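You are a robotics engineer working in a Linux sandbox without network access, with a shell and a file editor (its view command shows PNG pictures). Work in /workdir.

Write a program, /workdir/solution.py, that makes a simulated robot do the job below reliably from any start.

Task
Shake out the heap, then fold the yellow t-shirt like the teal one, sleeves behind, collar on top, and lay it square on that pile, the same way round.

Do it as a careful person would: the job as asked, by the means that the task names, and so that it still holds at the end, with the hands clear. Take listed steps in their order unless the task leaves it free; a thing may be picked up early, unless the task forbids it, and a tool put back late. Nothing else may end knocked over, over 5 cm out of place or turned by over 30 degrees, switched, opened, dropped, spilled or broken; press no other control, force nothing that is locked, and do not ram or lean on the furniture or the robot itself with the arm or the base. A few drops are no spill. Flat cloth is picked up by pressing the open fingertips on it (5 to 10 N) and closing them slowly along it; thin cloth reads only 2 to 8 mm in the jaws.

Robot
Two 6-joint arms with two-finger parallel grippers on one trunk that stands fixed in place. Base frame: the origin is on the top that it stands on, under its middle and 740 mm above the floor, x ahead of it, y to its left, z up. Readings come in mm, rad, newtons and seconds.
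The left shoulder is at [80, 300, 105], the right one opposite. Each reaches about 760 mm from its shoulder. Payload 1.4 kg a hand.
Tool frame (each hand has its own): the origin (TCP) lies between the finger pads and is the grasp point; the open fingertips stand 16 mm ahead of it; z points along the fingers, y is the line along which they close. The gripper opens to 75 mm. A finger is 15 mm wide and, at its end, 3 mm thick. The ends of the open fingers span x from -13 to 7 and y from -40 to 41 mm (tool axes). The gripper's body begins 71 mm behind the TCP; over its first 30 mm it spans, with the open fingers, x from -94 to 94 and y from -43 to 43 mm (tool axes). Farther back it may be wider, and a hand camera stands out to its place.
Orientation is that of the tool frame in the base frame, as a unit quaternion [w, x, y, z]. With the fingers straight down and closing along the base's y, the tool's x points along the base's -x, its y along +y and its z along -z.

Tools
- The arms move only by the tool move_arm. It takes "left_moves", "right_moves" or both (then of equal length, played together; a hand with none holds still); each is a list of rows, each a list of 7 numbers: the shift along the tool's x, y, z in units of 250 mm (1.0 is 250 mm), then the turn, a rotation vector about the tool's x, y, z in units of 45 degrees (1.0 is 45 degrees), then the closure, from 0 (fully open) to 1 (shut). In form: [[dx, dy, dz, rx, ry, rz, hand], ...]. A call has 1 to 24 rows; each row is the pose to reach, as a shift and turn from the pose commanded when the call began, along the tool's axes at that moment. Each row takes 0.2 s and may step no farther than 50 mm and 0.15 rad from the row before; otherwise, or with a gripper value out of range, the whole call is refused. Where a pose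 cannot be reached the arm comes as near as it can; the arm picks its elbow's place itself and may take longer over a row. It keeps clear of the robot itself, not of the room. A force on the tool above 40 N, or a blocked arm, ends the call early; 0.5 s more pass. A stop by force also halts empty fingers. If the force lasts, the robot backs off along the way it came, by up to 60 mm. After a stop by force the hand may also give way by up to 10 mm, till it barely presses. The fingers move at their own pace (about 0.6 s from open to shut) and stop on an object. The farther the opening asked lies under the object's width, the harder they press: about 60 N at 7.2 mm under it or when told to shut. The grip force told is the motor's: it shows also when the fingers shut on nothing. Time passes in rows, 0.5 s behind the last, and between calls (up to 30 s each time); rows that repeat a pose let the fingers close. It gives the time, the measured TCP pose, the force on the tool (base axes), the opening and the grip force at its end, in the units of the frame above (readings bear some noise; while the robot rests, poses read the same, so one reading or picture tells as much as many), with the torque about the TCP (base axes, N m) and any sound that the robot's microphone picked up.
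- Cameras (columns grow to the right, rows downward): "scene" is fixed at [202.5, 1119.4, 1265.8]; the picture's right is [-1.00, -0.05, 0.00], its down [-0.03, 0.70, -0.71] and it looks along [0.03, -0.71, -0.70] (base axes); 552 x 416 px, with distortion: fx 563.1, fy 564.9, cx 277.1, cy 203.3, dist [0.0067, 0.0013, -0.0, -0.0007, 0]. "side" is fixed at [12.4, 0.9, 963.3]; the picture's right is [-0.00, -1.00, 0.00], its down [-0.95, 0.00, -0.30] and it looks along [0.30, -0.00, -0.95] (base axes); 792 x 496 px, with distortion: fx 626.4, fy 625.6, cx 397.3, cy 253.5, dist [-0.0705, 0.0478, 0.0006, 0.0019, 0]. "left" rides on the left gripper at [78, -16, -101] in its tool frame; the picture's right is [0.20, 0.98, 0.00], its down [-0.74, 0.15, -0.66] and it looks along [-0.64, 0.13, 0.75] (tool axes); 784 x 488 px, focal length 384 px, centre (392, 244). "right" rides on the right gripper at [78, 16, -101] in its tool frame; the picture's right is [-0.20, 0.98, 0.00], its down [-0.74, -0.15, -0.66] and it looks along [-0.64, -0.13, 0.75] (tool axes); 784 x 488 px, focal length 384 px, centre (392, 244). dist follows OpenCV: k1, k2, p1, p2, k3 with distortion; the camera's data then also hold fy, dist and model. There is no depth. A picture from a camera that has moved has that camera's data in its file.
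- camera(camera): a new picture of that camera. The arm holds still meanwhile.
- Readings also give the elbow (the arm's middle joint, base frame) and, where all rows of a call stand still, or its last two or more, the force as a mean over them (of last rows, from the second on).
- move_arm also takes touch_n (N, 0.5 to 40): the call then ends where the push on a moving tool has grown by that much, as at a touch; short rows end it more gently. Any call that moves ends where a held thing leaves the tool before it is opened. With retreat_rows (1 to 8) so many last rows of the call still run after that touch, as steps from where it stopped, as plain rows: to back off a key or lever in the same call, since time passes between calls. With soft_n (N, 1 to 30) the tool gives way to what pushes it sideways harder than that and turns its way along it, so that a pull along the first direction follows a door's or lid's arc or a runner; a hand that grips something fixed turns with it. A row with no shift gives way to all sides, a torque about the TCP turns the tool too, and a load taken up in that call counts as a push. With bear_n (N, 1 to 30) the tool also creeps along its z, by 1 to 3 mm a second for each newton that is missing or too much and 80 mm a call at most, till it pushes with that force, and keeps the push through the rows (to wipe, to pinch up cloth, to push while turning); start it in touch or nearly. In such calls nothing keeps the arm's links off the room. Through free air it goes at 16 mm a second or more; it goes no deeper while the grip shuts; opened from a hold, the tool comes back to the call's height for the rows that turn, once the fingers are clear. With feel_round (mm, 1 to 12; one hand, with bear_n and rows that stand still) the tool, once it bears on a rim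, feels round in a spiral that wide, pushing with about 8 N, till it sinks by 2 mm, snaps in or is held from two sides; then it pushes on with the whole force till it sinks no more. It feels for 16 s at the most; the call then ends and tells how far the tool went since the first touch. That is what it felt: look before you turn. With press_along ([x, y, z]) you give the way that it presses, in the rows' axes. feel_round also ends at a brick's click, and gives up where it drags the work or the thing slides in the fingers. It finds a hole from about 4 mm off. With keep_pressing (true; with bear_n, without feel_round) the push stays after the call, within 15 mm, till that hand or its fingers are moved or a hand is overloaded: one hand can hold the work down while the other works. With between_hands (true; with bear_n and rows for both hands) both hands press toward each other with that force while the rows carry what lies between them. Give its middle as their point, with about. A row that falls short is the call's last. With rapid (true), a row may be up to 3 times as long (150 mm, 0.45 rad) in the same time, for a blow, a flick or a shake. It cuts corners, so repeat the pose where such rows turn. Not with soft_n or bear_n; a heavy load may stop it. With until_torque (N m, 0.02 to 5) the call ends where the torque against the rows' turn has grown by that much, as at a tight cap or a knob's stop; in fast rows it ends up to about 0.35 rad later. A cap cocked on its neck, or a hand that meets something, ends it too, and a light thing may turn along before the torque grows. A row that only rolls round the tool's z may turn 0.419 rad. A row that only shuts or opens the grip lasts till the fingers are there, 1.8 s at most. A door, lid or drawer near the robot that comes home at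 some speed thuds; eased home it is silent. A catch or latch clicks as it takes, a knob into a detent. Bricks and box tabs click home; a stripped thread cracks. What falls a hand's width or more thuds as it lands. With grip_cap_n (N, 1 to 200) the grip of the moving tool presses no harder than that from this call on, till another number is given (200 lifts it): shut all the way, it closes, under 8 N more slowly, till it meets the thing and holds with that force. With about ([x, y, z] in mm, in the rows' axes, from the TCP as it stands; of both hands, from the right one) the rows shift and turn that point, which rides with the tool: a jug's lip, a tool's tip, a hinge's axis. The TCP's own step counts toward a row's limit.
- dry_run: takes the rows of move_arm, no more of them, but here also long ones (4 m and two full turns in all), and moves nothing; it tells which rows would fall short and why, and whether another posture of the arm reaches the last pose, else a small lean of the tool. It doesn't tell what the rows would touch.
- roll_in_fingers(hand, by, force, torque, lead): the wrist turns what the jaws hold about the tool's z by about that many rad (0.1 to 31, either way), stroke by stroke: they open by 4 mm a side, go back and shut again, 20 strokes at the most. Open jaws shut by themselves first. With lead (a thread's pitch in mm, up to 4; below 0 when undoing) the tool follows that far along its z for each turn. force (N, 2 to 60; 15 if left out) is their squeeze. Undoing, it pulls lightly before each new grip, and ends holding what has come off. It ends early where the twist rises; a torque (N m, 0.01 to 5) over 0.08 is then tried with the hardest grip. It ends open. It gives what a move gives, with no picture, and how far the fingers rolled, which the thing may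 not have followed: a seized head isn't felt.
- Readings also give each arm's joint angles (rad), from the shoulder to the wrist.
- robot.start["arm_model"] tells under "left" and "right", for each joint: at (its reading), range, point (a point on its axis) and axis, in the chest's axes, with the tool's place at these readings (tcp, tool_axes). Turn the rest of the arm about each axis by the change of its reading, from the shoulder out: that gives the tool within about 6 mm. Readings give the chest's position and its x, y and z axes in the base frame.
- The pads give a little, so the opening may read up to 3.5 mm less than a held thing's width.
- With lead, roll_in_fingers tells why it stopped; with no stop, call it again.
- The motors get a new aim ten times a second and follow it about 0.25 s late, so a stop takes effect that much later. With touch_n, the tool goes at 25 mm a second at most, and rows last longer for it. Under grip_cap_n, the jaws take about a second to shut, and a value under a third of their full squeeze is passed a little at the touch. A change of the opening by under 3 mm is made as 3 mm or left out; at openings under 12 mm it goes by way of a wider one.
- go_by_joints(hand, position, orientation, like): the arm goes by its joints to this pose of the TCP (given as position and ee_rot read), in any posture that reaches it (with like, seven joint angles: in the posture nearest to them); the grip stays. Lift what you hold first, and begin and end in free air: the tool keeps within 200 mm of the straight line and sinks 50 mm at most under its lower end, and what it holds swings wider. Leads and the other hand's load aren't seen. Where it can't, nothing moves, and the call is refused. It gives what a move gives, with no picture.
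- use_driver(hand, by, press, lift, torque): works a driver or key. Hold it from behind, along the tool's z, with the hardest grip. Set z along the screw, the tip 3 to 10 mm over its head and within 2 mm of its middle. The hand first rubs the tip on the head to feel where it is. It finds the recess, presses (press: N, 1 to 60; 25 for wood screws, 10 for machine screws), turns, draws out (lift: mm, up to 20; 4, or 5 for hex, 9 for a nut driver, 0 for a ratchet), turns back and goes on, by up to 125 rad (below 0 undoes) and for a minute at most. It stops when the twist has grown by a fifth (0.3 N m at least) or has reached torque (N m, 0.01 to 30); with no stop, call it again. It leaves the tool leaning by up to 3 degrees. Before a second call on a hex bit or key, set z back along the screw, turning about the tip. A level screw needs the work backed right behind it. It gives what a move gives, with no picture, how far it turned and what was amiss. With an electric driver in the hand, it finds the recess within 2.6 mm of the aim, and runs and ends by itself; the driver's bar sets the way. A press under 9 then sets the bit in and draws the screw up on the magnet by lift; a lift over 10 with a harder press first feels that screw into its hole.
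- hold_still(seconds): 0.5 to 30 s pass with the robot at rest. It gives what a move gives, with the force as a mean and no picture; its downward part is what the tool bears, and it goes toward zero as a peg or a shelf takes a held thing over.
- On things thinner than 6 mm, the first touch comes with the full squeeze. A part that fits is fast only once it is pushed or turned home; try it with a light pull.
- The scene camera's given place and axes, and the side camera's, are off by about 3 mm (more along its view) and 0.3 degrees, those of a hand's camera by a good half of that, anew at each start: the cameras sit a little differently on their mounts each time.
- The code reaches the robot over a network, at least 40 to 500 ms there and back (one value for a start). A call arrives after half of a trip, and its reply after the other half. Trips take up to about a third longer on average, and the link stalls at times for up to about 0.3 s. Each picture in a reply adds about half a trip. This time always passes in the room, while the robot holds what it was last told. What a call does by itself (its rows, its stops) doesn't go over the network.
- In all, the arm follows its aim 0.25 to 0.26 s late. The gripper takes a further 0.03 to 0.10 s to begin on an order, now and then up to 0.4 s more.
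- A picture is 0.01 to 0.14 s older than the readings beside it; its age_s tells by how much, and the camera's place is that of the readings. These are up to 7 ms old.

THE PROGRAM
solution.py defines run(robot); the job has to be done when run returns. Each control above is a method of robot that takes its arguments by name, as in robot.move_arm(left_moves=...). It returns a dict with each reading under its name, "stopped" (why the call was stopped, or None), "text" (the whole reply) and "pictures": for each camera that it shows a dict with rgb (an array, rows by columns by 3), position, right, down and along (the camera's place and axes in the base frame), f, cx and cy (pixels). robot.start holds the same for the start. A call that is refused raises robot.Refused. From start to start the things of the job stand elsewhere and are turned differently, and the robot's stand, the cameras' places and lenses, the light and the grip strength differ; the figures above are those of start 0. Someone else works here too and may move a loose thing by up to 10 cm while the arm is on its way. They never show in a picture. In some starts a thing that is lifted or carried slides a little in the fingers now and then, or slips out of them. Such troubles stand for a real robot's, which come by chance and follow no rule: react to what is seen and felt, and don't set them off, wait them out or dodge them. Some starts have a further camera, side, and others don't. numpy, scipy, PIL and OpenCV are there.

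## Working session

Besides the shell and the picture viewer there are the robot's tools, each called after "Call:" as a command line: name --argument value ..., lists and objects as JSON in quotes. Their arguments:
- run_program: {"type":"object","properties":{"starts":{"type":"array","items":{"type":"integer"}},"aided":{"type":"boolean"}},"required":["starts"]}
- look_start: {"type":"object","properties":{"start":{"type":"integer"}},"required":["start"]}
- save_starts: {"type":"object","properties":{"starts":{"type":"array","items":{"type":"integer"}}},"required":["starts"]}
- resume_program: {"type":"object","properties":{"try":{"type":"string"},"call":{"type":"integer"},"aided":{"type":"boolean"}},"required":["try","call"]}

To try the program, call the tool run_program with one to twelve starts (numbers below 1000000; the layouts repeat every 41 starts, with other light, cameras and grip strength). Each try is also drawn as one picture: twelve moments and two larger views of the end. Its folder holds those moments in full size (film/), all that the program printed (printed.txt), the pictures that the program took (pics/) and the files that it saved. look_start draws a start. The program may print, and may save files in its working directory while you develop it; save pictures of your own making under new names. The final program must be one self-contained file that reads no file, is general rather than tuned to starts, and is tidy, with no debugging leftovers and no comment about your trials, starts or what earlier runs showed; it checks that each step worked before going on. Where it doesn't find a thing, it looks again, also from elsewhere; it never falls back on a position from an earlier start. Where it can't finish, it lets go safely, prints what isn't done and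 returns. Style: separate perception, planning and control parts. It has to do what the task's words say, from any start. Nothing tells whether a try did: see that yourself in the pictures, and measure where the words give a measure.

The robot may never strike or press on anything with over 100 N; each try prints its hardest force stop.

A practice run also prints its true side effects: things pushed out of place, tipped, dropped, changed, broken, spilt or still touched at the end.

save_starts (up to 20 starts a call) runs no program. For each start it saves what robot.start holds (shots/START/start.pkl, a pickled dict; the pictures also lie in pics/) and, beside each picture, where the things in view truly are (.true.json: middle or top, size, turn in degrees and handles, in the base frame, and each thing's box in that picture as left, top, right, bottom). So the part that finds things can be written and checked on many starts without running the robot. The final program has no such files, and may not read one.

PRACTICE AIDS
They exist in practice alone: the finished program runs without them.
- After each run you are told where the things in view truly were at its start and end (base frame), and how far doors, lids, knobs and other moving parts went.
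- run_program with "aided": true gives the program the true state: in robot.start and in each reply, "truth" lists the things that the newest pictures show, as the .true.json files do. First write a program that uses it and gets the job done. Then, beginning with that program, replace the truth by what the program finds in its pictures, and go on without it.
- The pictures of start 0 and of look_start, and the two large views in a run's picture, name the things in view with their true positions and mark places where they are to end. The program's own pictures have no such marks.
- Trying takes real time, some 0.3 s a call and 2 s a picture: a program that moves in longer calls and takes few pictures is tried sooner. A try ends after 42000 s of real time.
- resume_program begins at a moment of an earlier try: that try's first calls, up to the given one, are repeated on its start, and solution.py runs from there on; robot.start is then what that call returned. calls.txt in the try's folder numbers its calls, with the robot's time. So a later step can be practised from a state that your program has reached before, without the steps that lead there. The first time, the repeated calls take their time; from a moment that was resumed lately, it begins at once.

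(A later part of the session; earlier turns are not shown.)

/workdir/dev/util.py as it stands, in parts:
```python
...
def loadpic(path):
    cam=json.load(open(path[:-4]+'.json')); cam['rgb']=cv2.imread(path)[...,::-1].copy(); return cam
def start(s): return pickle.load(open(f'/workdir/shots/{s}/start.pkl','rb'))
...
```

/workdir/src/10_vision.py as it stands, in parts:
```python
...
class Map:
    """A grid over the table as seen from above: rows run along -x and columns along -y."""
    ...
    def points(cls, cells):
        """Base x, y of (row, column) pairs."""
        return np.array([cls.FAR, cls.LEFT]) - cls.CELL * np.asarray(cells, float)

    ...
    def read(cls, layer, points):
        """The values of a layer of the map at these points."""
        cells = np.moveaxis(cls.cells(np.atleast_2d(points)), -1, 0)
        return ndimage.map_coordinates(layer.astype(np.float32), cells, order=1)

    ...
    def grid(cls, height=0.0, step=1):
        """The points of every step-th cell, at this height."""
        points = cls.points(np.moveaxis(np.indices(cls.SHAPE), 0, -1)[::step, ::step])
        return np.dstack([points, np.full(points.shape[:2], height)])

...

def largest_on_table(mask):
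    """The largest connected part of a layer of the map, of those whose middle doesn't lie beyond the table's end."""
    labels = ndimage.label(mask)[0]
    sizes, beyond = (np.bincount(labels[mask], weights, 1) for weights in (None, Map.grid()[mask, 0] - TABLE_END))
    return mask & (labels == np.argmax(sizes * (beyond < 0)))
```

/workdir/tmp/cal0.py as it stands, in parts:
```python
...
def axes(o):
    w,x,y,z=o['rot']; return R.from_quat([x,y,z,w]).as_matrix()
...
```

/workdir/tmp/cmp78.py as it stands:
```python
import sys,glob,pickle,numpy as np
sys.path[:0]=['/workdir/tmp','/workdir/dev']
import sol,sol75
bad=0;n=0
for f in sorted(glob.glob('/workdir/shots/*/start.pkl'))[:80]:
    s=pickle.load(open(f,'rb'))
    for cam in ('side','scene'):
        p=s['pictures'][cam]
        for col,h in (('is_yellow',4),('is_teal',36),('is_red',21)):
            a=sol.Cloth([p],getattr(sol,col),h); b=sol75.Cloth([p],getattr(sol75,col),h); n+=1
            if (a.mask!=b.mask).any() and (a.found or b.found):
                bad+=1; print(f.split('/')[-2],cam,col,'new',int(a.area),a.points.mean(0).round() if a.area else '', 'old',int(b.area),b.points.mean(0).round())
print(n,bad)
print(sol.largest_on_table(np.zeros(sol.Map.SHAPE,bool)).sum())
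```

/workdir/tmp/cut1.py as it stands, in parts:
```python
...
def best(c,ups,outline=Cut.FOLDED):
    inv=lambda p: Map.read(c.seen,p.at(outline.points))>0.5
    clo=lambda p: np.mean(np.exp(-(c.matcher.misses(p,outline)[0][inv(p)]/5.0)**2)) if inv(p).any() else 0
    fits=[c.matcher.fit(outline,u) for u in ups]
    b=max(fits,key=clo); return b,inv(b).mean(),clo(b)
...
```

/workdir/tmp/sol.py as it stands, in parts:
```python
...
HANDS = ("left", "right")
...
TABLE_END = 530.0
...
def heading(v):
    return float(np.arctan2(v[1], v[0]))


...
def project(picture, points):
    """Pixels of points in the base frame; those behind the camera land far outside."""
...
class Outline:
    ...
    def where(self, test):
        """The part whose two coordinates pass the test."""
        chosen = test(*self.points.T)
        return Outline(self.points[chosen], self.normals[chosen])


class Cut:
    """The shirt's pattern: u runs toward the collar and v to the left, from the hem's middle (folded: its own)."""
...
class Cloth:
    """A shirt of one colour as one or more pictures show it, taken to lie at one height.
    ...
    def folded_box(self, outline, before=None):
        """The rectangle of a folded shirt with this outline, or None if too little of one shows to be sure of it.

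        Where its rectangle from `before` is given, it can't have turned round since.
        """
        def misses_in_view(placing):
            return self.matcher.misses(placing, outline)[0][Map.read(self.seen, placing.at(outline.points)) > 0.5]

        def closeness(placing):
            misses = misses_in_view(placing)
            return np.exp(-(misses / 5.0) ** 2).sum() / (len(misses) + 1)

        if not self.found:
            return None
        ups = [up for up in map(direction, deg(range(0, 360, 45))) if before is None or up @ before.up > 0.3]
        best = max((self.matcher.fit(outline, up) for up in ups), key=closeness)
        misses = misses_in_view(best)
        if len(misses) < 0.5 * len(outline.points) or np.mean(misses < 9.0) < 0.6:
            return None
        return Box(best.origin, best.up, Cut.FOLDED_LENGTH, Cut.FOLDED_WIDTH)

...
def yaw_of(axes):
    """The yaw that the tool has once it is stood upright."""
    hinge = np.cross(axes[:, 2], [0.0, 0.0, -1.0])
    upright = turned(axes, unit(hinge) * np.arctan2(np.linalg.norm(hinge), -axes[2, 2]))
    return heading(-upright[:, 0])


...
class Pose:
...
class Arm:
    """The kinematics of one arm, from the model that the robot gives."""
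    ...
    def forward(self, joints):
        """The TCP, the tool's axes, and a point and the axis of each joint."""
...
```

```bash
cd /workdir && cat > tmp/vant.py <<'E'
import sys,os; sys.path.insert(0,'/workdir/dev'); sys.path.insert(0,'/workdir/tmp')
from util import *
from sol import *
s=pickle.load(open('/workdir/shots/0/start.pkl','rb'))
arms={h:Arm(s['arm_model'][h],np.array(s['chest position'])) for h in HANDS}
CAM={'left':([78,-16,-101],[0.2,0.98,0],[-0.74,0.15,-0.66],[-0.64,0.13,0.75]),'right':([78,16,-101],[-0.2,0.98,0],[-0.74,-0.15,-0.66],[-0.64,-0.13,0.75])}
def pic(h,P):
    p,r,d,a=map(np.array,CAM[h]); return dict(position=P.position+P.axes@p,right=P.axes@r,down=P.axes@d,along=P.axes@a,f=384,cx=392,cy=244)
G=np.array([(x,y,4.) for x in range(115,546,20) for y in range(-370,291,20)])
def cover(p):
    px=project(p,G); x,y=((px-(392,244))/384).T
    ok=np.all((px>8)&(px<[776,480]),-1)&~((y>-0.25)&(abs(x)>0.19)&(abs(x)<0.65+1.3*y))
    ob=np.linalg.norm(G[:,:2]-p['position'][:2],axis=1)/p['position'][2]
    return np.where(ok&(ob<1.3),ob,3.)
from multiprocessing import Pool
def search(a):
    h,seed=a; rng=np.random.default_rng(seed); A=arms[h]; out=[]
    for _ in range(40000):
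        q=rng.uniform(A.low+.05,A.high-.02); q[0]=rng.uniform(-1.5,1.5)
        tcp,tool,pts,_=A.forward(q)
        if tcp[2]<250 or tcp[0]<170 or tcp[0]>560 or pts[2:,2].min()<200 or pts[2,0]<20: continue
        p=pic(h,Pose(tcp,tool))
        if p['along'][2]>-0.5: continue
        c=cover(p); out.append(((c**2).mean(),h,q,tcp,tool,c,p['position']))
    return sorted(out,key=lambda o:o[0])[:150]
if __name__=='__main__':
    R=[r for o in Pool(4).map(search,[(h,k) for h in HANDS for k in range(8)]) for r in o]; R.sort(key=lambda r:r[0])
    def show(r): print(r[1],'tcp',r[3].round(),'cam',r[6].round(),'yaw',round(np.degrees(yaw_of(r[4]))),'lean',round(np.degrees(np.arccos(-r[4][2,2]))),'toward',round(np.degrees(heading(r[4][:,2]))),'cov',(r[5]<3).mean().round(2),'q',r[2].round(2))
    for r in R[:6]: show(r)
    C=np.array([r[5] for r in R])**2; best=[]
    for i in range(len(R)):
        m=np.minimum(C[i],C).mean(1); j=m.argmin(); best.append((m[j],i,j))
    for m,i,j in sorted(best)[:8:2]:
        c=np.minimum(R[i][5],R[j][5]); print('pair',m.round(3),(c<3).mean().round(3),c[c<3].mean().round(2),c[c<3].max().round(2)); show(R[i]); show(R[j])
    sp=s['pictures']['side']['position']; ob=np.linalg.norm(G[:,:2]-sp[:2],axis=1)/sp[2]; print('side',ob.mean(),ob.max())
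E
OMP_NUM_THREADS=1 timeout 560 python3 tmp/vant.py
```

```text
left tcp [355. 214. 375.] cam [324. 261. 491.] yaw 101 lean 64 toward -63 cov 0.67 q [-0.29 -0.12  1.46  1.46  0.49  1.68]
left tcp [347. 139. 341.] cam [314. 195. 452.] yaw 79 lean 67 toward -76 cov 0.63 q [-0.03 -0.12  1.65  1.15  0.46  1.64]
left tcp [239. 102. 377.] cam [219. 190. 468.] yaw -169 lean 59 toward -32 cov 0.62 q [ 1.37 -0.54  1.71  1.11  2.25 -1.89]
right tcp [ 235. -191.  365.] cam [ 180. -265.  455.] yaw 161 lean 68 toward 15 cov 0.62 q [ 1.49 -0.75  1.91  1.28  2.63 -1.75]
right tcp [ 355. -214.  375.] cam [ 324. -261.  491.] yaw -101 lean 63 toward 63 cov 0.6 q [-0.29 -0.12  1.46  1.46  0.49  1.68]
left tcp [225.  -9. 340.] cam [173.   4. 456.] yaw 48 lean 41 toward -81 cov 0.58 q [ 0.77 -0.09  1.32  1.3   1.16  1.74]
pair 0.973 0.943 0.64 1.18
right tcp [ 347. -139.  341.] cam [ 314. -195.  452.] yaw -79 lean 67 toward 76 cov 0.52 q [-0.03 -0.12  1.65  1.15  0.46  1.64]
left tcp [297. -33. 301.] cam [327.  -5. 423.] yaw 72 lean 54 toward -110 cov 0.5 q [0.56 0.24 1.29 1.34 0.65 1.94]
pair 0.987 0.936 0.62 1.24
left tcp [397.  58. 412.] cam [353.  95. 527.] yaw 70 lean 58 toward -75 cov 0.55 q [0.25 0.31 0.76 1.42 0.74 1.76]
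right tcp [278. -83. 297.] cam [ 253. -136.  411.] yaw -50 lean 60 toward 96 cov 0.44 q [ 0.22 -0.06  1.66  1.33  0.54  1.22]
pair 1.005 0.922 0.53 1.09
left tcp [270.  20. 346.] cam [252.  54. 469.] yaw 61 lean 52 toward -93 cov 0.52 q [ 0.49 -0.05  1.4   1.29  0.77  1.77]
right tcp [397. -58. 412.] cam [353. -95. 527.] yaw -70 lean 58 toward 75 cov 0.46 q [0.25 0.31 0.76 1.42 0.74 1.76]
pair 1.025 0.937 0.62 1.2
right tcp [ 355. -214.  375.] cam [ 324. -261.  491.] yaw -101 lean 63 toward 63 cov 0.6 q [-0.29 -0.12  1.46  1.46  0.49  1.68]
left tcp [297. -33. 301.] cam [327.  -5. 423.] yaw 72 lean 54 toward -110 cov 0.5 q [0.56 0.24 1.29 1.34 0.65 1.94]
side 0.3878163813345753 0.6652562011904507
```

```bash
cd /workdir && python3 - <<'E'
def sub(f,a,b,n=1):
    s=open(f).read(); assert s.count(a)==n,(f,a,s.count(a)); open(f,'w').write(s.replace(a,b))
sub('src/10_vision.py','''def largest_on_table(mask):
    """The largest connected part of a layer of the map, of those whose middle doesn't lie beyond the table's end."""
    labels = ndimage.label(mask)[0]
    sizes, beyond = (np.bincount(labels[mask], weights, 1) for weights in (None, Map.grid()[mask, 0] - TABLE_END))
    return mask & (labels == np.argmax(sizes * (beyond < 0)))''','''def largest_on_table(mask):
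    """The largest connected part of a layer of the map, of those whose middle lies well before the table's end."""
    labels, beyond = ndimage.label(mask)[0], Map.grid()[mask, 0] - (TABLE_END - 40.0)
    sizes, sums = (np.bincount(labels[mask], weights, minlength=1) for weights in (None, beyond))
    return mask & (labels == np.argmax(sizes * (sums < 0)))''')
sub('src/15_shirt.py','''        if not self.found:
            return None
        ups =''','''        if self.area < 0.3 * Cut.FOLDED_LENGTH * Cut.FOLDED_WIDTH:
            return None
        ups =''')
E
cat src/*.py > tmp/sol.py; awk 'length>120' tmp/sol.py; python3 tmp/cmp78.py | tail; grep -h "^box mid" runs/07[0-8]*/log.txt | awk -F'[][,]' '{print $2}' | sort -n | tail -5
```

```text
10 scene is_teal new 7128 [373. 406.] old 10791 [ 553. -320.]
1001 scene is_teal new 2994 [255. 452.] old 10581 [ 506. -407.]
20 scene is_teal new 1550 [317. 414.] old 4578 [ 562. -344.]
31 scene is_teal new 6149 [408. 400.] old 11232 [ 546. -287.]
726743 scene is_teal new 0  old 7731 [ 552. -325.]
480 5
0
458.0
459.0
463.0
465.0
466.0
```

```bash
cd /workdir && python3 - <<'E'
def sub(f,a,b,n=1):
    s=open(f).read(); assert s.count(a)==n,(f,a,s.count(a)); open(f,'w').write(s.replace(a,b))
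sub('src/10_vision.py','(TABLE_END - 40.0)','(TABLE_END - 15.0)')
sub('src/10_vision.py','lies well before','lies before')
sub('src/15_shirt.py','''        if self.area < 0.3 * Cut.FOLDED_LENGTH * Cut.FOLDED_WIDTH:
            return None
''','''        if self.area < 0.3 * Cut.FOLDED_LENGTH * Cut.FOLDED_WIDTH or self.points[:, 0].mean() > TABLE_END - 50.0:
            return None
''')
E
cat src/*.py > tmp/sol.py; awk 'length>120' tmp/sol.py; cp tmp/sol.py solution.py; STEPS=1 python3 dev/fake.py 26 | tail -3; mkdir -p old/src_079; cp src/*.py old/src_079/; grep -n "log(\|START" solution.py | head
```

```text
Not done: the yellow t-shirt is not shaken out (the shirt doesn't come to lie flat).

135:    log = np.log(cv2.GaussianBlur(rgb.astype(np.float32), (0, 0), 0.8) + 4.0)
162:    log = np.log(rgb[..., :2].astype(np.float32).sum(-1) + 4.0)
563:        brightness = np.log(picture["rgb"].astype(np.float32).sum(-1) + 10.0)
```

Call:
run_program --starts '[123000,123001,123004,123006,123010,123013,123016,123020,123023,123026,123032,123040]'

```text
start 123000: the program ran to its end; ended at 597 s after 248 calls; force stops 0; side effects: none; picture: runs/079_start123000/film.png
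truly, at the start (base frame, mm): yellow t-shirt middle [327.0, -139.0, 32.0], its own corners (two of the hem, then the upper outer ends) [[406.0, -135.0, 1.0], [334.0, -144.0, 1.0], [278.0, -41.0, 1.0], [382.0, -216.0, 1.0]], the middle of its top edge [243.0, -117.0, 5.0], 21% lying open; folded teal t-shirt middle [245.0, 495.0, 31.0], turned 94.0 degrees; folded red t-shirt middle [244.0, 490.0, 10.0], turned 91.0 degrees
truly, at the end (base frame, mm): yellow t-shirt middle [270.0, 500.0, 53.0], its own corners (two of the hem, then the upper outer ends) [[187.0, 425.0, 46.0], [175.0, 556.0, 48.0], [232.0, 484.0, 60.0], [227.0, 493.0, 49.0]], the middle of its top edge [149.0, 487.0, 43.0], 29% lying open; folded teal t-shirt middle [258.0, 493.0, 31.0], turned 100.0 degrees; folded red t-shirt middle [253.0, 486.0, 10.0], turned 100.0 degrees
The yellow t-shirt lies folded on the pile.

start 123001: the program ran to its end; ended at 1051 s after 453 calls; force stops 0; side effects: none; picture: runs/079_start123001/film.png
truly, at the start (base frame, mm): yellow t-shirt middle [333.0, -221.0, 32.0], its own corners (two of the hem, then the upper outer ends) [[254.0, -225.0, 1.0], [326.0, -216.0, 1.0], [382.0, -319.0, 1.0], [278.0, -144.0, 1.0]], the middle of its top edge [417.0, -243.0, 5.0], 20% lying open; folded teal t-shirt middle [330.0, 400.0, 31.0], turned 66.0 degrees; folded red t-shirt middle [332.0, 391.0, 10.0], turned 64.0 degrees
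truly, at the end (base frame, mm): yellow t-shirt middle [342.0, 393.0, 54.0], its own corners (two of the hem, then the upper outer ends) [[236.0, 361.0, 48.0], [293.0, 460.0, 51.0], [303.0, 442.0, 52.0], [275.0, 378.0, 55.0]], the middle of its top edge [225.0, 428.0, 43.0], 29% lying open; folded teal t-shirt middle [334.0, 398.0, 31.0], turned 73.0 degrees; folded red t-shirt middle [333.0, 392.0, 10.0], turned 70.0 degrees
The yellow t-shirt lies folded on the pile.

start 123004: the program ran to its end; ended at 515 s after 233 calls; force stops 0; side effects: none; picture: runs/079_start123004/film.png
truly, at the start (base frame, mm): yellow t-shirt middle [327.0, -239.0, 32.0], its own corners (two of the hem, then the upper outer ends) [[406.0, -235.0, 1.0], [334.0, -244.0, 1.0], [278.0, -141.0, 1.0], [382.0, -316.0, 1.0]], the middle of its top edge [243.0, -217.0, 5.0], 21% lying open; folded teal t-shirt middle [299.0, 368.0, 31.0], turned 82.0 degrees; folded red t-shirt middle [301.0, 370.0, 10.0], turned 79.0 degrees
truly, at the end (base frame, mm): yellow t-shirt middle [316.0, 367.0, 55.0], its own corners (two of the hem, then the upper outer ends) [[228.0, 314.0, 47.0], [238.0, 420.0, 46.0], [303.0, 364.0, 63.0], [270.0, 387.0, 49.0]], the middle of its top edge [193.0, 352.0, 43.0], 29% lying open; folded teal t-shirt middle [301.0, 367.0, 31.0], turned 89.0 degrees; folded red t-shirt middle [301.0, 364.0, 10.0], turned 87.0 degrees
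The yellow t-shirt lies folded on the pile.

start 123006: the program ran to its end; ended at 576 s after 245 calls; force stops 0; side effects: none; picture: runs/079_start123006/film.png
truly, at the start (base frame, mm): yellow t-shirt middle [327.0, -239.0, 32.0], its own corners (two of the hem, then the upper outer ends) [[406.0, -235.0, 1.0], [334.0, -244.0, 1.0], [278.0, -141.0, 1.0], [382.0, -316.0, 1.0]], the middle of its top edge [243.0, -217.0, 5.0], 21% lying open; folded teal t-shirt middle [324.0, 461.0, 31.0], turned 88.0 degrees; folded red t-shirt middle [326.0, 460.0, 10.0], turned 86.0 degrees
truly, at the end (base frame, mm): yellow t-shirt middle [339.0, 466.0, 54.0], its own corners (two of the hem, then the upper outer ends) [[250.0, 400.0, 45.0], [252.0, 523.0, 46.0], [345.0, 452.0, 53.0], [302.0, 491.0, 54.0]], the middle of its top edge [217.0, 459.0, 43.0], 29% lying open; folded teal t-shirt middle [331.0, 460.0, 31.0], turned 92.0 degrees; folded red t-shirt middle [330.0, 457.0, 10.0], turned 88.0 degrees
The yellow t-shirt lies folded on the pile.

start 123010: the program ran to its end; ended at 532 s after 246 calls; force stops 0; side effects: none; picture: runs/079_start123010/film.png
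truly, at the start (base frame, mm): yellow t-shirt middle [333.0, -221.0, 32.0], its own corners (two of the hem, then the upper outer ends) [[254.0, -225.0, 1.0], [326.0, -216.0, 1.0], [382.0, -319.0, 1.0], [278.0, -144.0, 1.0]], the middle of its top edge [417.0, -243.0, 5.0], 20% lying open; folded teal t-shirt middle [326.0, 460.0, 31.0], turned 117.0 degrees; folded red t-shirt middle [329.0, 461.0, 10.0], turned 114.0 degrees
truly, at the end (base frame, mm): yellow t-shirt middle [338.0, 474.0, 56.0], its own corners (two of the hem, then the upper outer ends) [[296.0, 381.0, 46.0], [255.0, 488.0, 45.0], [332.0, 463.0, 52.0], [294.0, 460.0, 55.0]], the middle of its top edge [233.0, 407.0, 43.0], 28% lying open; folded teal t-shirt middle [327.0, 460.0, 31.0], turned 124.0 degrees; folded red t-shirt middle [331.0, 458.0, 10.0], turned 121.0 degrees
The yellow t-shirt lies folded on the pile.

start 123013: the program ran to its end; ended at 537 s after 240 calls; force stops 0; side effects: none; picture: runs/079_start123013/film.png
truly, at the start (base frame, mm): yellow t-shirt middle [327.0, -239.0, 32.0], its own corners (two of the hem, then the upper outer ends) [[406.0, -235.0, 1.0], [334.0, -244.0, 1.0], [278.0, -141.0, 1.0], [382.0, -316.0, 1.0]], the middle of its top edge [243.0, -217.0, 5.0], 21% lying open; folded teal t-shirt middle [322.0, 374.0, 31.0], turned 121.0 degrees; folded red t-shirt middle [326.0, 376.0, 10.0], turned 119.0 degrees
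truly, at the end (base frame, mm): yellow t-shirt middle [345.0, 370.0, 54.0], its own corners (two of the hem, then the upper outer ends) [[284.0, 268.0, 46.0], [225.0, 389.0, 45.0], [321.0, 341.0, 64.0], [319.0, 358.0, 52.0]], the middle of its top edge [254.0, 296.0, 43.0], 29% lying open; folded teal t-shirt middle [333.0, 359.0, 31.0], turned 124.0 degrees; folded red t-shirt middle [342.0, 355.0, 10.0], turned 120.0 degrees; linen press plug middle [-172.0, 500.0, 220.0], turned -90.0 degrees; iron cord middle [-226.0, 550.0, 176.0]
The yellow t-shirt lies folded on the pile.

start 123016: the program ran to its end; ended at 532 s after 239 calls; force stops 0; side effects: none; picture: runs/079_start123016/film.png
truly, at the start (base frame, mm): yellow t-shirt middle [327.0, -239.0, 32.0], its own corners (two of the hem, then the upper outer ends) [[406.0, -235.0, 1.0], [334.0, -244.0, 1.0], [278.0, -141.0, 1.0], [382.0, -316.0, 1.0]], the middle of its top edge [243.0, -217.0, 5.0], 21% lying open; folded teal t-shirt middle [340.0, 322.0, 31.0], turned 70.0 degrees; folded red t-shirt middle [341.0, 315.0, 10.0], turned 67.0 degrees
truly, at the end (base frame, mm): yellow t-shirt middle [353.0, 323.0, 54.0], its own corners (two of the hem, then the upper outer ends) [[239.0, 273.0, 45.0], [290.0, 427.0, 46.0], [340.0, 333.0, 46.0], [305.0, 323.0, 54.0]], the middle of its top edge [240.0, 348.0, 43.0], 29% lying open; folded teal t-shirt middle [348.0, 320.0, 31.0], turned 76.0 degrees; folded red t-shirt middle [349.0, 314.0, 10.0], turned 72.0 degrees; iron cord middle [-226.0, 550.0, 176.0]
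The yellow t-shirt lies folded on the pile.

start 123020: the program ran to its end; ended at 603 s after 267 calls; force stops 0; side effects: none; picture: runs/079_start123020/film.png
truly, at the start (base frame, mm): yellow t-shirt middle [333.0, -121.0, 32.0], its own corners (two of the hem, then the upper outer ends) [[254.0, -125.0, 1.0], [326.0, -116.0, 1.0], [382.0, -219.0, 1.0], [278.0, -44.0, 1.0]], the middle of its top edge [417.0, -143.0, 5.0], 20% lying open; folded red t-shirt middle [247.0, 498.0, 10.0], turned 67.0 degrees; folded teal t-shirt middle [245.0, 505.0, 31.0], turned 70.0 degrees
truly, at the end (base frame, mm): yellow t-shirt middle [255.0, 515.0, 53.0], its own corners (two of the hem, then the upper outer ends) [[151.0, 459.0, 57.0], [174.0, 620.0, 40.0], [212.0, 506.0, 70.0], [211.0, 521.0, 51.0]], the middle of its top edge [140.0, 531.0, 43.0], 29% lying open; folded teal t-shirt middle [246.0, 507.0, 31.0], turned 83.0 degrees; folded red t-shirt middle [245.0, 510.0, 10.0], turned 79.0 degrees
The yellow t-shirt lies folded on the pile.

start 123023: the program ran to its end; ended at 629 s after 302 calls; force stops 0; side effects: none; picture: runs/079_start123023/film.png
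truly, at the start (base frame, mm): yellow t-shirt middle [327.0, -139.0, 32.0], its own corners (two of the hem, then the upper outer ends) [[406.0, -135.0, 1.0], [334.0, -144.0, 1.0], [278.0, -41.0, 1.0], [382.0, -216.0, 1.0]], the middle of its top edge [243.0, -117.0, 5.0], 21% lying open; folded red t-shirt middle [246.0, 563.0, 10.0], turned 68.0 degrees; folded teal t-shirt middle [244.0, 570.0, 31.0], turned 70.0 degrees
truly, at the end (base frame, mm): yellow t-shirt middle [264.0, 561.0, 55.0], its own corners (two of the hem, then the upper outer ends) [[158.0, 543.0, 43.0], [197.0, 656.0, 49.0], [237.0, 611.0, 59.0], [204.0, 571.0, 58.0]], the middle of its top edge [144.0, 584.0, 43.0], 28% lying open; folded teal t-shirt middle [246.0, 563.0, 31.0], turned 77.0 degrees; folded red t-shirt middle [245.0, 562.0, 10.0], turned 75.0 degrees
The yellow t-shirt lies folded on the pile.

start 123026: the program ran to its end; ended at 515 s after 239 calls; force stops 0; side effects: none; picture: runs/079_start123026/film.png
truly, at the start (base frame, mm): yellow t-shirt middle [333.0, -221.0, 32.0], its own corners (two of the hem, then the upper outer ends) [[254.0, -225.0, 1.0], [326.0, -216.0, 1.0], [382.0, -319.0, 1.0], [278.0, -144.0, 1.0]], the middle of its top edge [417.0, -243.0, 5.0], 20% lying open; folded teal t-shirt middle [335.0, 362.0, 31.0], turned 101.0 degrees; folded red t-shirt middle [336.0, 353.0, 10.0], turned 99.0 degrees
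truly, at the end (base frame, mm): yellow t-shirt middle [344.0, 356.0, 54.0], its own corners (two of the hem, then the upper outer ends) [[259.0, 263.0, 46.0], [249.0, 404.0, 46.0], [301.0, 333.0, 59.0], [304.0, 357.0, 61.0]], the middle of its top edge [227.0, 336.0, 43.0], 29% lying open; folded teal t-shirt middle [337.0, 354.0, 31.0], turned 98.0 degrees; folded red t-shirt middle [334.0, 348.0, 10.0], turned 96.0 degrees; linen press plug middle [-172.0, 500.0, 220.0], turned -90.0 degrees; iron plug middle [-172.0, 500.0, 340.0], turned -90.0 degrees; iron cord middle [-226.0, 550.0, 176.0]
The yellow t-shirt lies folded on the pile.

start 123032: the program ran to its end; ended at 487 s after 229 calls; force stops 0; side effects: none; picture: runs/079_start123032/film.png
truly, at the start (base frame, mm): yellow t-shirt middle [333.0, -221.0, 32.0], its own corners (two of the hem, then the upper outer ends) [[254.0, -225.0, 1.0], [326.0, -216.0, 1.0], [382.0, -319.0, 1.0], [278.0, -144.0, 1.0]], the middle of its top edge [417.0, -243.0, 5.0], 20% lying open; folded teal t-shirt middle [277.0, 357.0, 31.0], turned 96.0 degrees; folded red t-shirt middle [277.0, 351.0, 10.0], turned 93.0 degrees
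truly, at the end (base frame, mm): yellow t-shirt middle [297.0, 356.0, 54.0], its own corners (two of the hem, then the upper outer ends) [[210.0, 296.0, 45.0], [220.0, 394.0, 54.0], [267.0, 376.0, 52.0], [238.0, 352.0, 58.0]], the middle of its top edge [175.0, 337.0, 43.0], 29% lying open; folded teal t-shirt middle [287.0, 351.0, 31.0], turned 97.0 degrees; folded red t-shirt middle [286.0, 343.0, 10.0], turned 95.0 degrees
The yellow t-shirt lies folded on the pile.

start 123040: the program ran to its end; ended at 596 s after 298 calls; force stops 0; side effects: none; picture: runs/079_start123040/film.png
truly, at the start (base frame, mm): yellow t-shirt middle [327.0, -139.0, 32.0], its own corners (two of the hem, then the upper outer ends) [[406.0, -135.0, 1.0], [334.0, -144.0, 1.0], [278.0, -41.0, 1.0], [382.0, -216.0, 1.0]], the middle of its top edge [243.0, -117.0, 5.0], 21% lying open; folded teal t-shirt middle [229.0, 481.0, 31.0], turned 82.0 degrees; folded red t-shirt middle [231.0, 484.0, 10.0], turned 80.0 degrees
truly, at the end (base frame, mm): yellow t-shirt middle [240.0, 490.0, 53.0], its own corners (two of the hem, then the upper outer ends) [[150.0, 428.0, 46.0], [155.0, 571.0, 50.0], [189.0, 488.0, 64.0], [186.0, 492.0, 60.0]], the middle of its top edge [121.0, 492.0, 43.0], 29% lying open; folded teal t-shirt middle [232.0, 493.0, 31.0], turned 88.0 degrees; folded red t-shirt middle [232.0, 487.0, 10.0], turned 86.0 degrees
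The yellow t-shirt lies folded on the pile.
```

```bash
cd /workdir && cmp <(cat old/src_079/*.py) solution.py && echo clean_079; cat tmp/endv.py; python3 tmp/endv.py 079 "{123000:(258,493,100),123001:(334,398,73),123004:(301,367,89),123006:(331,460,92),123010:(327,460,124),123013:(333,359,124),123016:(348,320,76),123020:(246,507,83),123023:(246,563,77),123026:(337,354,98),123032:(287,351,97),123040:(232,493,88)}"
```

```text
clean_079
"""end states: last uncovered side picture with the teal shirt's true rectangle (+15 mm)"""
import sys,os; sys.path.insert(0,'/workdir/dev')
from util import *
run=sys.argv[1]; T=eval(sys.argv[2]); ims=[]
for s,(x,y,a) in T.items():
    d=f'/workdir/runs/{run}_start{s}'
    f=sorted(glob.glob(d+'/pics/*_side.png'))[-2]
    res=0.9; xr,yr=(x-170,x+170),(y-160,y+160)
    im=ortho(loadpic(f),z=54,xr=xr,yr=yr,res=res).copy()
    a=np.radians(a-90); R=np.array([[np.cos(a),np.sin(a)],[-np.sin(a),np.cos(a)]])
    for m,c in ((0,(255,0,255)),(25,(0,0,255))):
        P=np.array([[1,1],[1,-1],[-1,-1],[-1,1]])*[114.5+m,94.5+m]@R+[x,y]
        cv2.polylines(im,[np.int32(np.c_[(yr[1]-P[:,1])/res,(xr[1]-P[:,0])/res])],True,c,1,cv2.LINE_AA)
    cv2.putText(im,str(s),(2,14),0,0.5,(255,255,255),1,cv2.LINE_AA); ims.append(im)
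save('/workdir/tmp/a.png',tile(ims,4))
```

View /workdir/tmp/a.png

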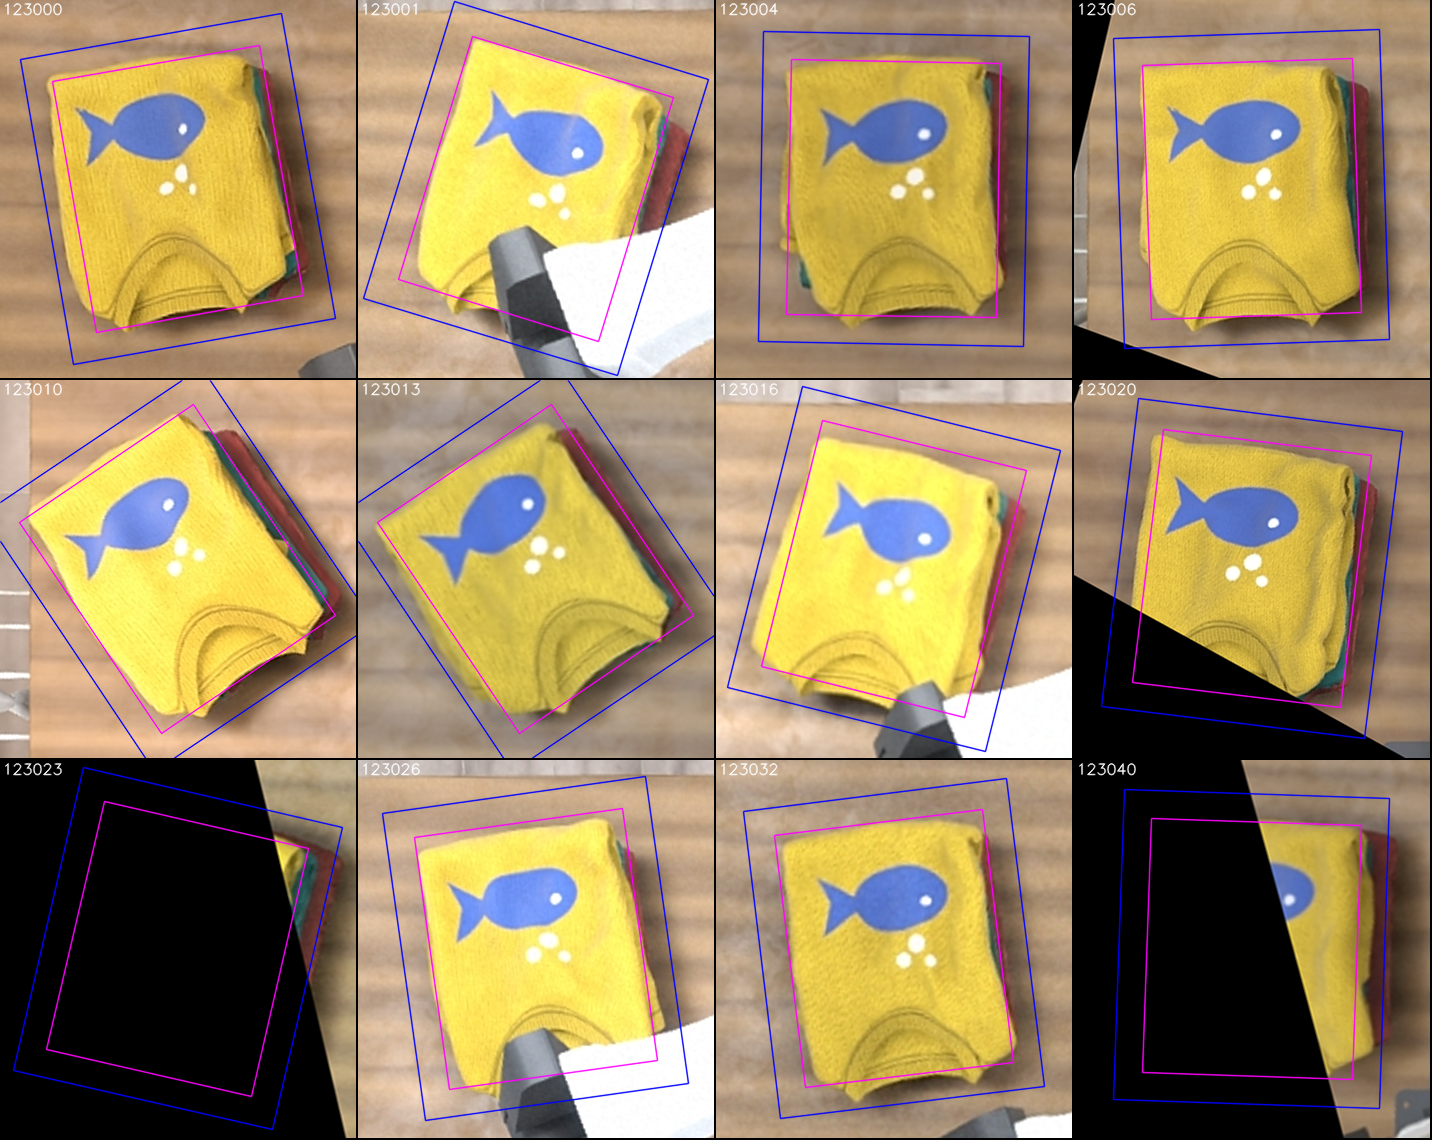

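```bash
cd /workdir && cat tmp/collar2.py; OMP_NUM_THREADS=1 timeout 500 python3 tmp/collar.py "079*" | cut -c1-200
```

```text
import sys,os; sys.path.insert(0,'/workdir/dev'); sys.path.insert(0,'/workdir/tmp')
from util import *
import sol
from sol import Cut,Cloth,Placing
def lp(f):
    p=loadpic(f); return {k:(np.array(v) if isinstance(v,list) else v) for k,v in p.items()}
ims=[]
COLLAR=Cut.FOLDED.where(lambda u,v:(u>90)&(np.abs(v)<72))
for d,res in pickle.load(open('/workdir/tmp/laid_%s.pkl'%sys.argv[1],'rb')).items():
    for pf,laid in res:
        if len(laid)<4: continue
        pile=Cloth([lp(pf)],sol.is_teal,36.).folded_box(Cut.FOLDED); c=Cloth([lp(f) for f in laid[2:]],sol.is_yellow,58.)
        fit=c.matcher.fit(COLLAR,pile.up); v1=(fit.at((101,0))-pile.middle)@pile.across
        P=c.outline_on(pile).points
        whole=c.matcher.fit(Cut.FOLDED,pile.up); v2=(whole.at((101,0))-pile.middle)@pile.across
        lines=sol.dark_lines(c.rgb); inner=sol.ndimage.binary_erosion(c.mask,iterations=3)
        # neckline: half ellipse
        t=np.linspace(-1.2,1.2,25); best=[]
        for du in np.arange(30,90,2.):
            for dv in np.arange(-50,51,2.):
                u,v=du+62*(1-np.cos(t)),dv+60*np.sin(t)
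                pts=pile.middle+u[:,None]*pile.up+v[:,None]*pile.across
                best.append((sol.Map.read(lines*inner,pts).clip(0,0.03).mean(),du,dv))
        b=max(best); box=c.box(pile.up)
        print(d.split('start')[1],f'collar {-v1:.0f} ({fit.score:.2f}) whole {-v2:.0f} seam {-b[2]:.0f} u {b[1]:.0f} | side {np.abs(P[:,1]).max()-94.5:.0f} over {box.overhang:.0f} L {box.length:.0f} W {box.width:.0f} stray {c.strays_from(pile):.0f}',c.lies_neatly_on(pile))
        x,y=pile.middle; r=0.9; xr,yr=(x-150,x+140),(y-130,y+130)
        im=ortho(lp(laid[3]),z=58,xr=xr,yr=yr,res=r).copy(); px=lambda P:np.int32(np.c_[(yr[1]-P[:,1])/r,(xr[1]-P[:,0])/r])
        cv2.polylines(im,[px(np.array([pile.at(a*114.5,b_*94.5) for a,b_ in ((1,1),(1,-1),(-1,-1),(-1,1))]))],True,(255,0,255),1,cv2.LINE_AA)
        for q in px(fit.at(COLLAR.points)): cv2.circle(im,tuple(map(int,q)),1,(255,0,0),-1)
        cv2.putText(im,d.split('start')[1],(2,14),0,0.5,(255,255,255),1,cv2.LINE_AA); ims.append(im)
save('/workdir/tmp/a.png',tile(ims,5))
/workdir/runs/079_start123000 [('182_side.png', ['191', '195', '205', '209'])]
/workdir/runs/079_start123001 [('183_side.png', ['192', '195', '206', '209']), ('422_side.png', ['430', '433', '443', '446'])]
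/workdir/runs/079_start123004 [('183_side.png', ['192', '195', '206', '209'])]
/workdir/runs/079_start123006 [('184_side.png', ['193', '197', '207', '211'])]
/workdir/runs/079_start123010 [('183_side.png', ['193', '196', '207', '210'])]
/workdir/runs/079_start123013 [('193_side.png', ['202', '206', '216', '220'])]
/workdir/runs/079_start123016 [('193_side.png', ['202', '205', '216', '219'])]
/workdir/runs/079_start123020 [('184_side.png', ['193', '197', '207', '211'])]
/workdir/runs/079_start123023 [('192_side.png', ['202', '205', '216', '219'])]
/workdir/runs/079_start123026 [('195_side.png', ['204', '208', '218', '222'])]
/workdir/runs/079_start123032 [('180_side.png', ['189', '192', '203', '206'])]
/workdir/runs/079_start123040 [('191_side.png', ['200', '204', '214', '218'])]
```

```bash
cd /workdir && OMP_NUM_THREADS=1 timeout 550 python3 tmp/collar2.py 079; python3 - <<'E'
import cv2,glob,numpy as np
rows=[]
for s in (123023,123040,123020):
    F=sorted(glob.glob(f'/workdir/runs/079_start{s}/pics/*_left.png'))[-4:]
    ims=[cv2.resize(cv2.imread(f),(490,305)) for f in F[1:]]
    cv2.putText(ims[0],str(s),(4,18),0,0.6,(255,255,255),2); rows.append(np.hstack(ims))
cv2.imwrite('/workdir/tmp/b.png',np.vstack(rows))
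E
```

```text
123000 collar 8 (1.00) whole 3 seam 4 u 42 | side 5 over 5 L 233 W 190 stray 5 True
123001 collar -13 (1.00) whole -12 seam -10 u 54 | side 17 over 6 L 236 W 191 stray 17 False
123001 collar -8 (1.00) whole -8 seam -6 u 56 | side 9 over 8 L 240 W 183 stray 14 True
123004 collar -17 (1.00) whole -1 seam -14 u 52 | side 5 over 2 L 237 W 188 stray 16 True
123006 collar 1 (1.00) whole 2 seam 2 u 54 | side 6 over 5 L 234 W 185 stray 10 True
123010 collar 2 (1.00) whole 3 seam 6 u 52 | side -1 over 4 L 236 W 177 stray 7 True
123013 collar -10 (1.00) whole 7 seam -8 u 44 | side 4 over 2 L 229 W 187 stray 4 True
123016 collar 2 (1.00) whole 6 seam 6 u 60 | side 8 over 5 L 229 W 189 stray 10 True
123020 collar 6 (1.00) whole 8 seam 6 u 50 | side 13 over 4 L 230 W 193 stray 13 True
123023 collar -10 (1.00) whole -3 seam -10 u 44 | side -0 over 4 L 232 W 182 stray 14 True
123026 collar -4 (1.00) whole -6 seam -2 u 58 | side 4 over 2 L 235 W 187 stray 17 True
123032 collar -3 (1.00) whole -4 seam -2 u 54 | side 3 over 3 L 238 W 182 stray 10 True
123040 collar -9 (1.00) whole -5 seam -8 u 52 | side 10 over 3 L 232 W 193 stray 10 True
```

View /workdir/tmp/a.png

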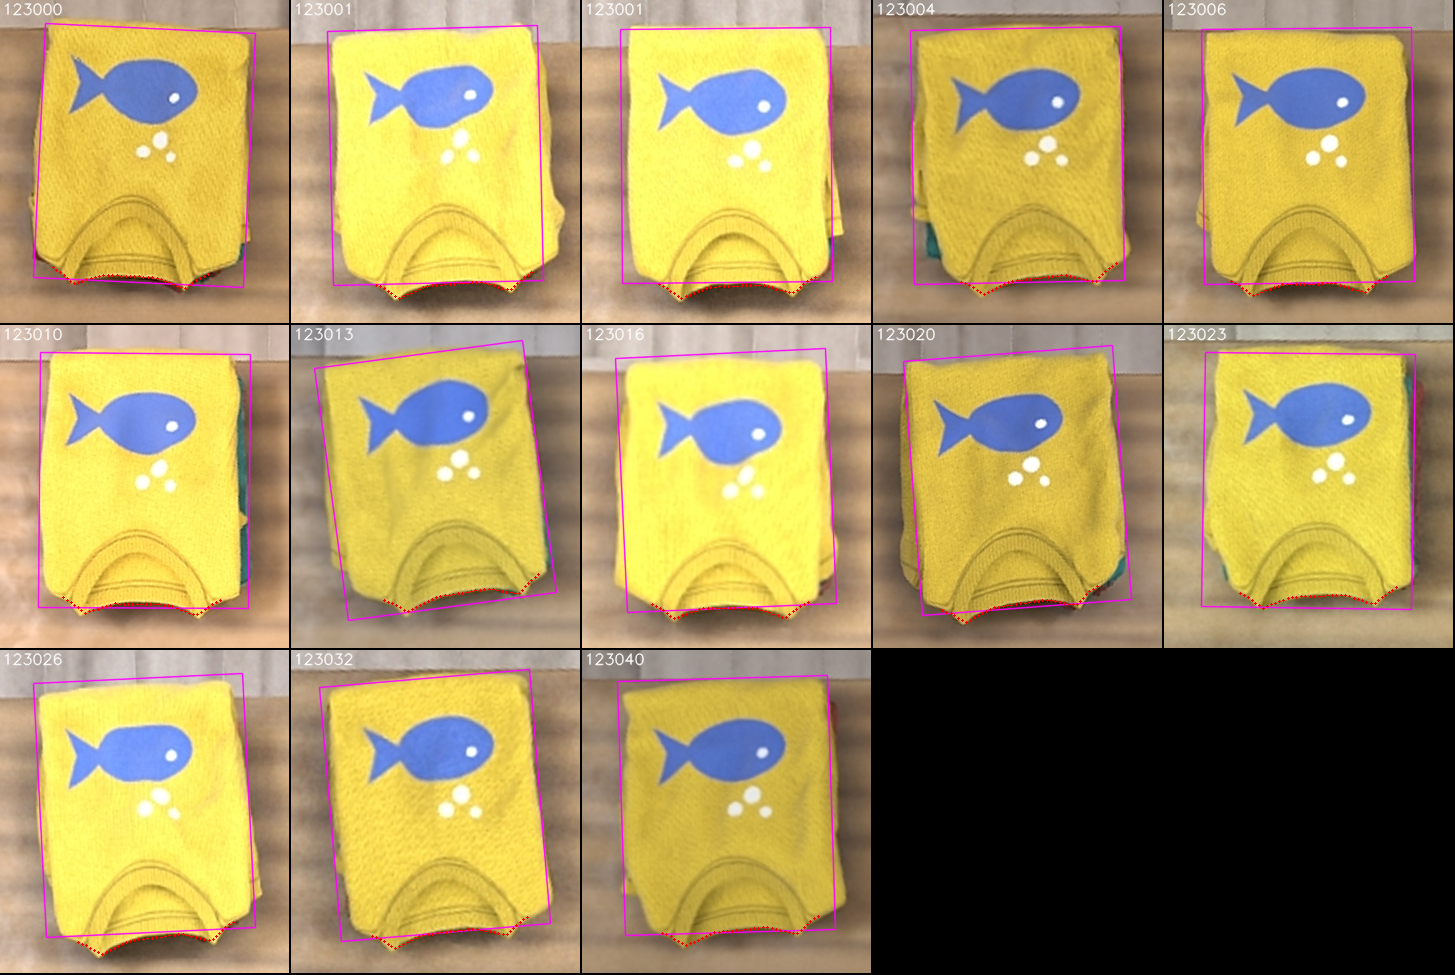

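View /workdir/tmp/b.png

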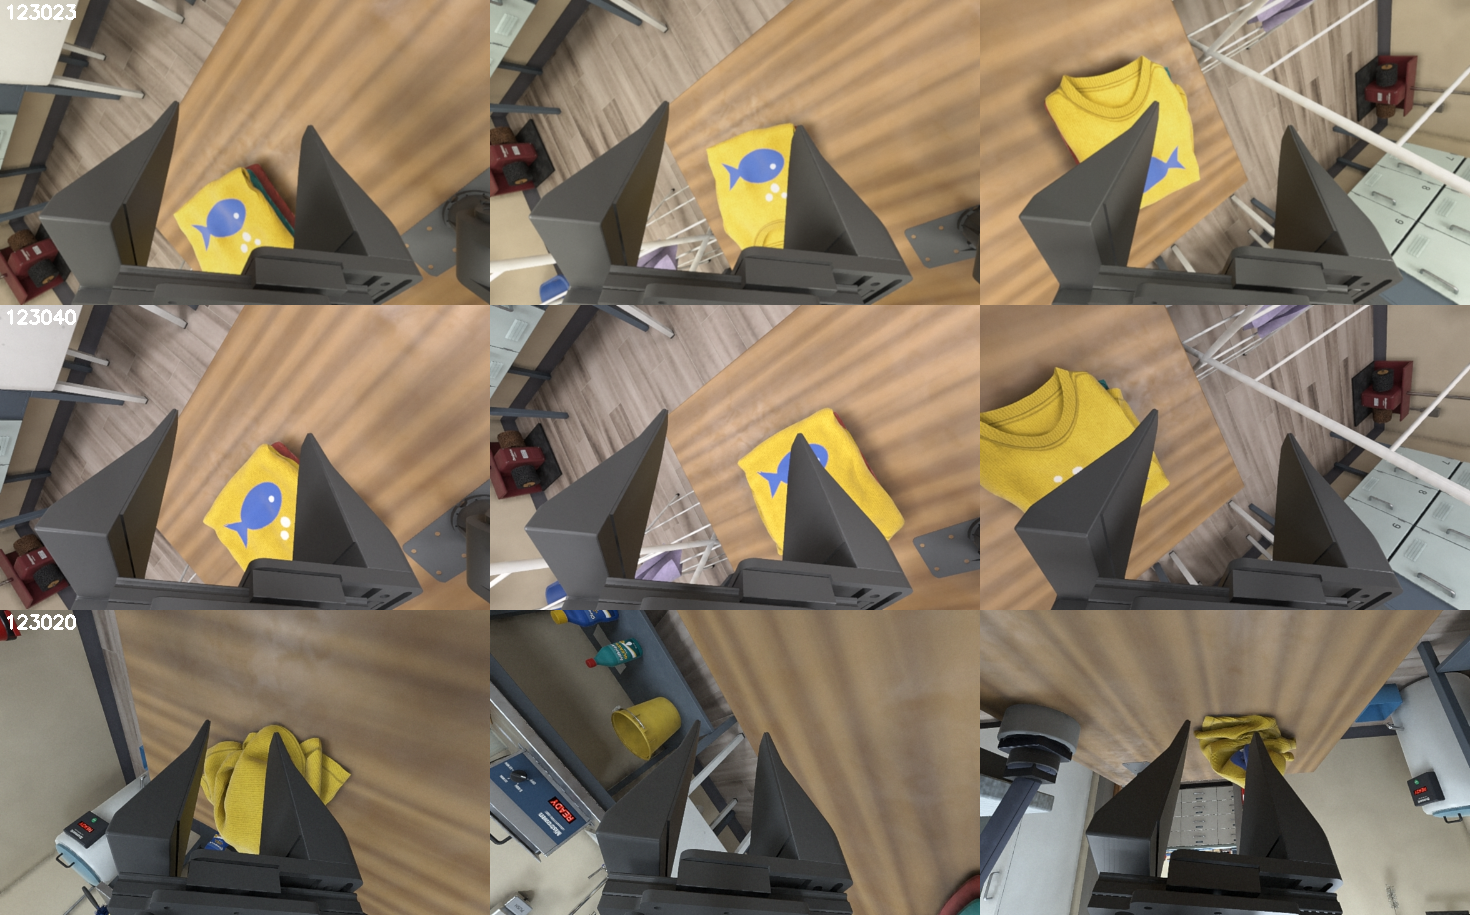

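```bash
cd /workdir && python3 - <<'E'
import numpy as np
D={123000:((245,495,94),(258,493,100),(244,490,91),(253,486,100),[(187,425),(175,556)],(149,487)),
123001:((330,400,66),(334,398,73),(332,391,64),(333,392,70),[(236,361),(293,460)],(225,428)),
123004:((299,368,82),(301,367,89),(301,370,79),(301,364,87),[(228,314),(238,420)],(193,352)),
123006:((324,461,88),(331,460,92),(326,460,86),(330,457,88),[(250,400),(252,523)],(217,459)),
123010:((326,460,117),(327,460,124),(329,461,114),(331,458,121),[(296,381),(255,488)],(233,407)),
123013:((322,374,121),(333,359,124),(326,376,119),(342,355,120),[(284,268),(225,389)],(254,296)),
123016:((340,322,70),(348,320,76),(341,315,67),(349,314,72),[(239,273),(290,427)],(240,348)),
123020:((245,505,70),(246,507,83),(247,498,67),(245,510,79),[(151,459),(174,620)],(140,531)),
123023:((244,570,70),(246,563,77),(246,563,68),(245,562,75),[(158,543),(197,656)],(144,584)),
123026:((335,362,101),(337,354,98),(336,353,99),(334,348,96),[(259,263),(249,404)],(227,336)),
123032:((277,357,96),(287,351,97),(277,351,93),(286,343,95),[(210,296),(220,394)],(175,337)),
123040:((229,481,82),(232,493,88),(231,484,80),(232,487,86),[(150,428),(155,571)],(121,492))}
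for s,(t0,t1,r0,r1,hem,neck) in D.items():
    a=np.radians(t1[2]); ac=np.array([np.cos(a),np.sin(a)]); c=np.array(t1[:2])
    print(s,'collar off',round((neck-c)@ac),'hem beyond side',round(max(abs((h-c)@ac) for h in hem)-94.5),'teal',round(np.hypot(*np.subtract(t1,t0)[:2])),t1[2]-t0[2],'red',round(np.hypot(*np.subtract(r1,r0)[:2])),r1[2]-r0[2])
E
cat > tmp/guard.py <<'E'
import sys; sys.path[:0]=['/workdir/dev','/workdir/tmp']
from util import *
import sol
def lp(f):
    p=loadpic(f); return {k:(np.array(v) if isinstance(v,list) else v) for k,v in p.items()}
F=sorted(glob.glob('/workdir/runs/078_start1001/pics/*_scene.png'),key=lambda f:int(f.split('/')[-1].split('_')[0]))
F=[f for f in F if 210<int(f.split('/')[-1].split('_')[0])<300]
for a,b in zip(F,F[1:]):
    c=sol.Cloth([lp(a),lp(b)],sol.is_teal,36.); bx=c.folded_box(sol.Cut.FOLDED)
    print(a[-13:],int(c.area),None if bx is None else bx.middle.round())
E
python3 tmp/guard.py; for d in runs/078_*; do echo $d $(grep "^CAL" $d/log.txt | cut -d' ' -f2); done
```

```text
123000 collar off 13 hem beyond side -18 teal 13 6 red 10 9
123001 collar off -3 hem beyond side -30 teal 4 7 red 1 6
123004 collar off -17 hem beyond side -40 teal 2 7 red 6 8
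123006 collar off 3 hem beyond side -29 teal 7 4 red 5 2
123010 collar off 9 hem beyond side -31 teal 1 7 red 4 7
123013 collar off -8 hem beyond side -9 teal 19 3 red 26 1
123016 collar off 1 hem beyond side -5 teal 8 6 red 8 5
123020 collar off 11 hem beyond side 9 teal 2 13 red 12 12
123023 collar off -2 hem beyond side -15 teal 7 7 red 1 7
123026 collar off -3 hem beyond side -15 teal 8 -3 red 5 -3
123032 collar off 0 hem beyond side -44 teal 12 1 red 12 2
123040 collar off -5 hem beyond side -19 teal 12 6 red 3 6
217_scene.png 2994 None
225_scene.png 3010 None
231_scene.png 3010 None
238_scene.png 3008 None
246_scene.png 3006 None
249_scene.png 3006 None
255_scene.png 2999 None
258_scene.png 12782 None
278_scene.png 22347 [381. 180.]
281_scene.png 21552 [392. 174.]
runs/078_start10 -0.02 0.06 -0.0 0.06
runs/078_start1001 0.7 0.94
runs/078_start20 0.84 0.9
runs/078_start31 0.07 0.05 0.03 0.06
runs/078_start38 0.84 0.91
runs/078_start41024 0.87 0.91
runs/078_start5 0.85 0.69
runs/078_start654321 0.66 0.73
runs/078_start77777 0.63 0.88
runs/078_start82 0.91 0.93
runs/078_start887195 0.87 0.91
runs/078_start954050 0.88 0.91
```

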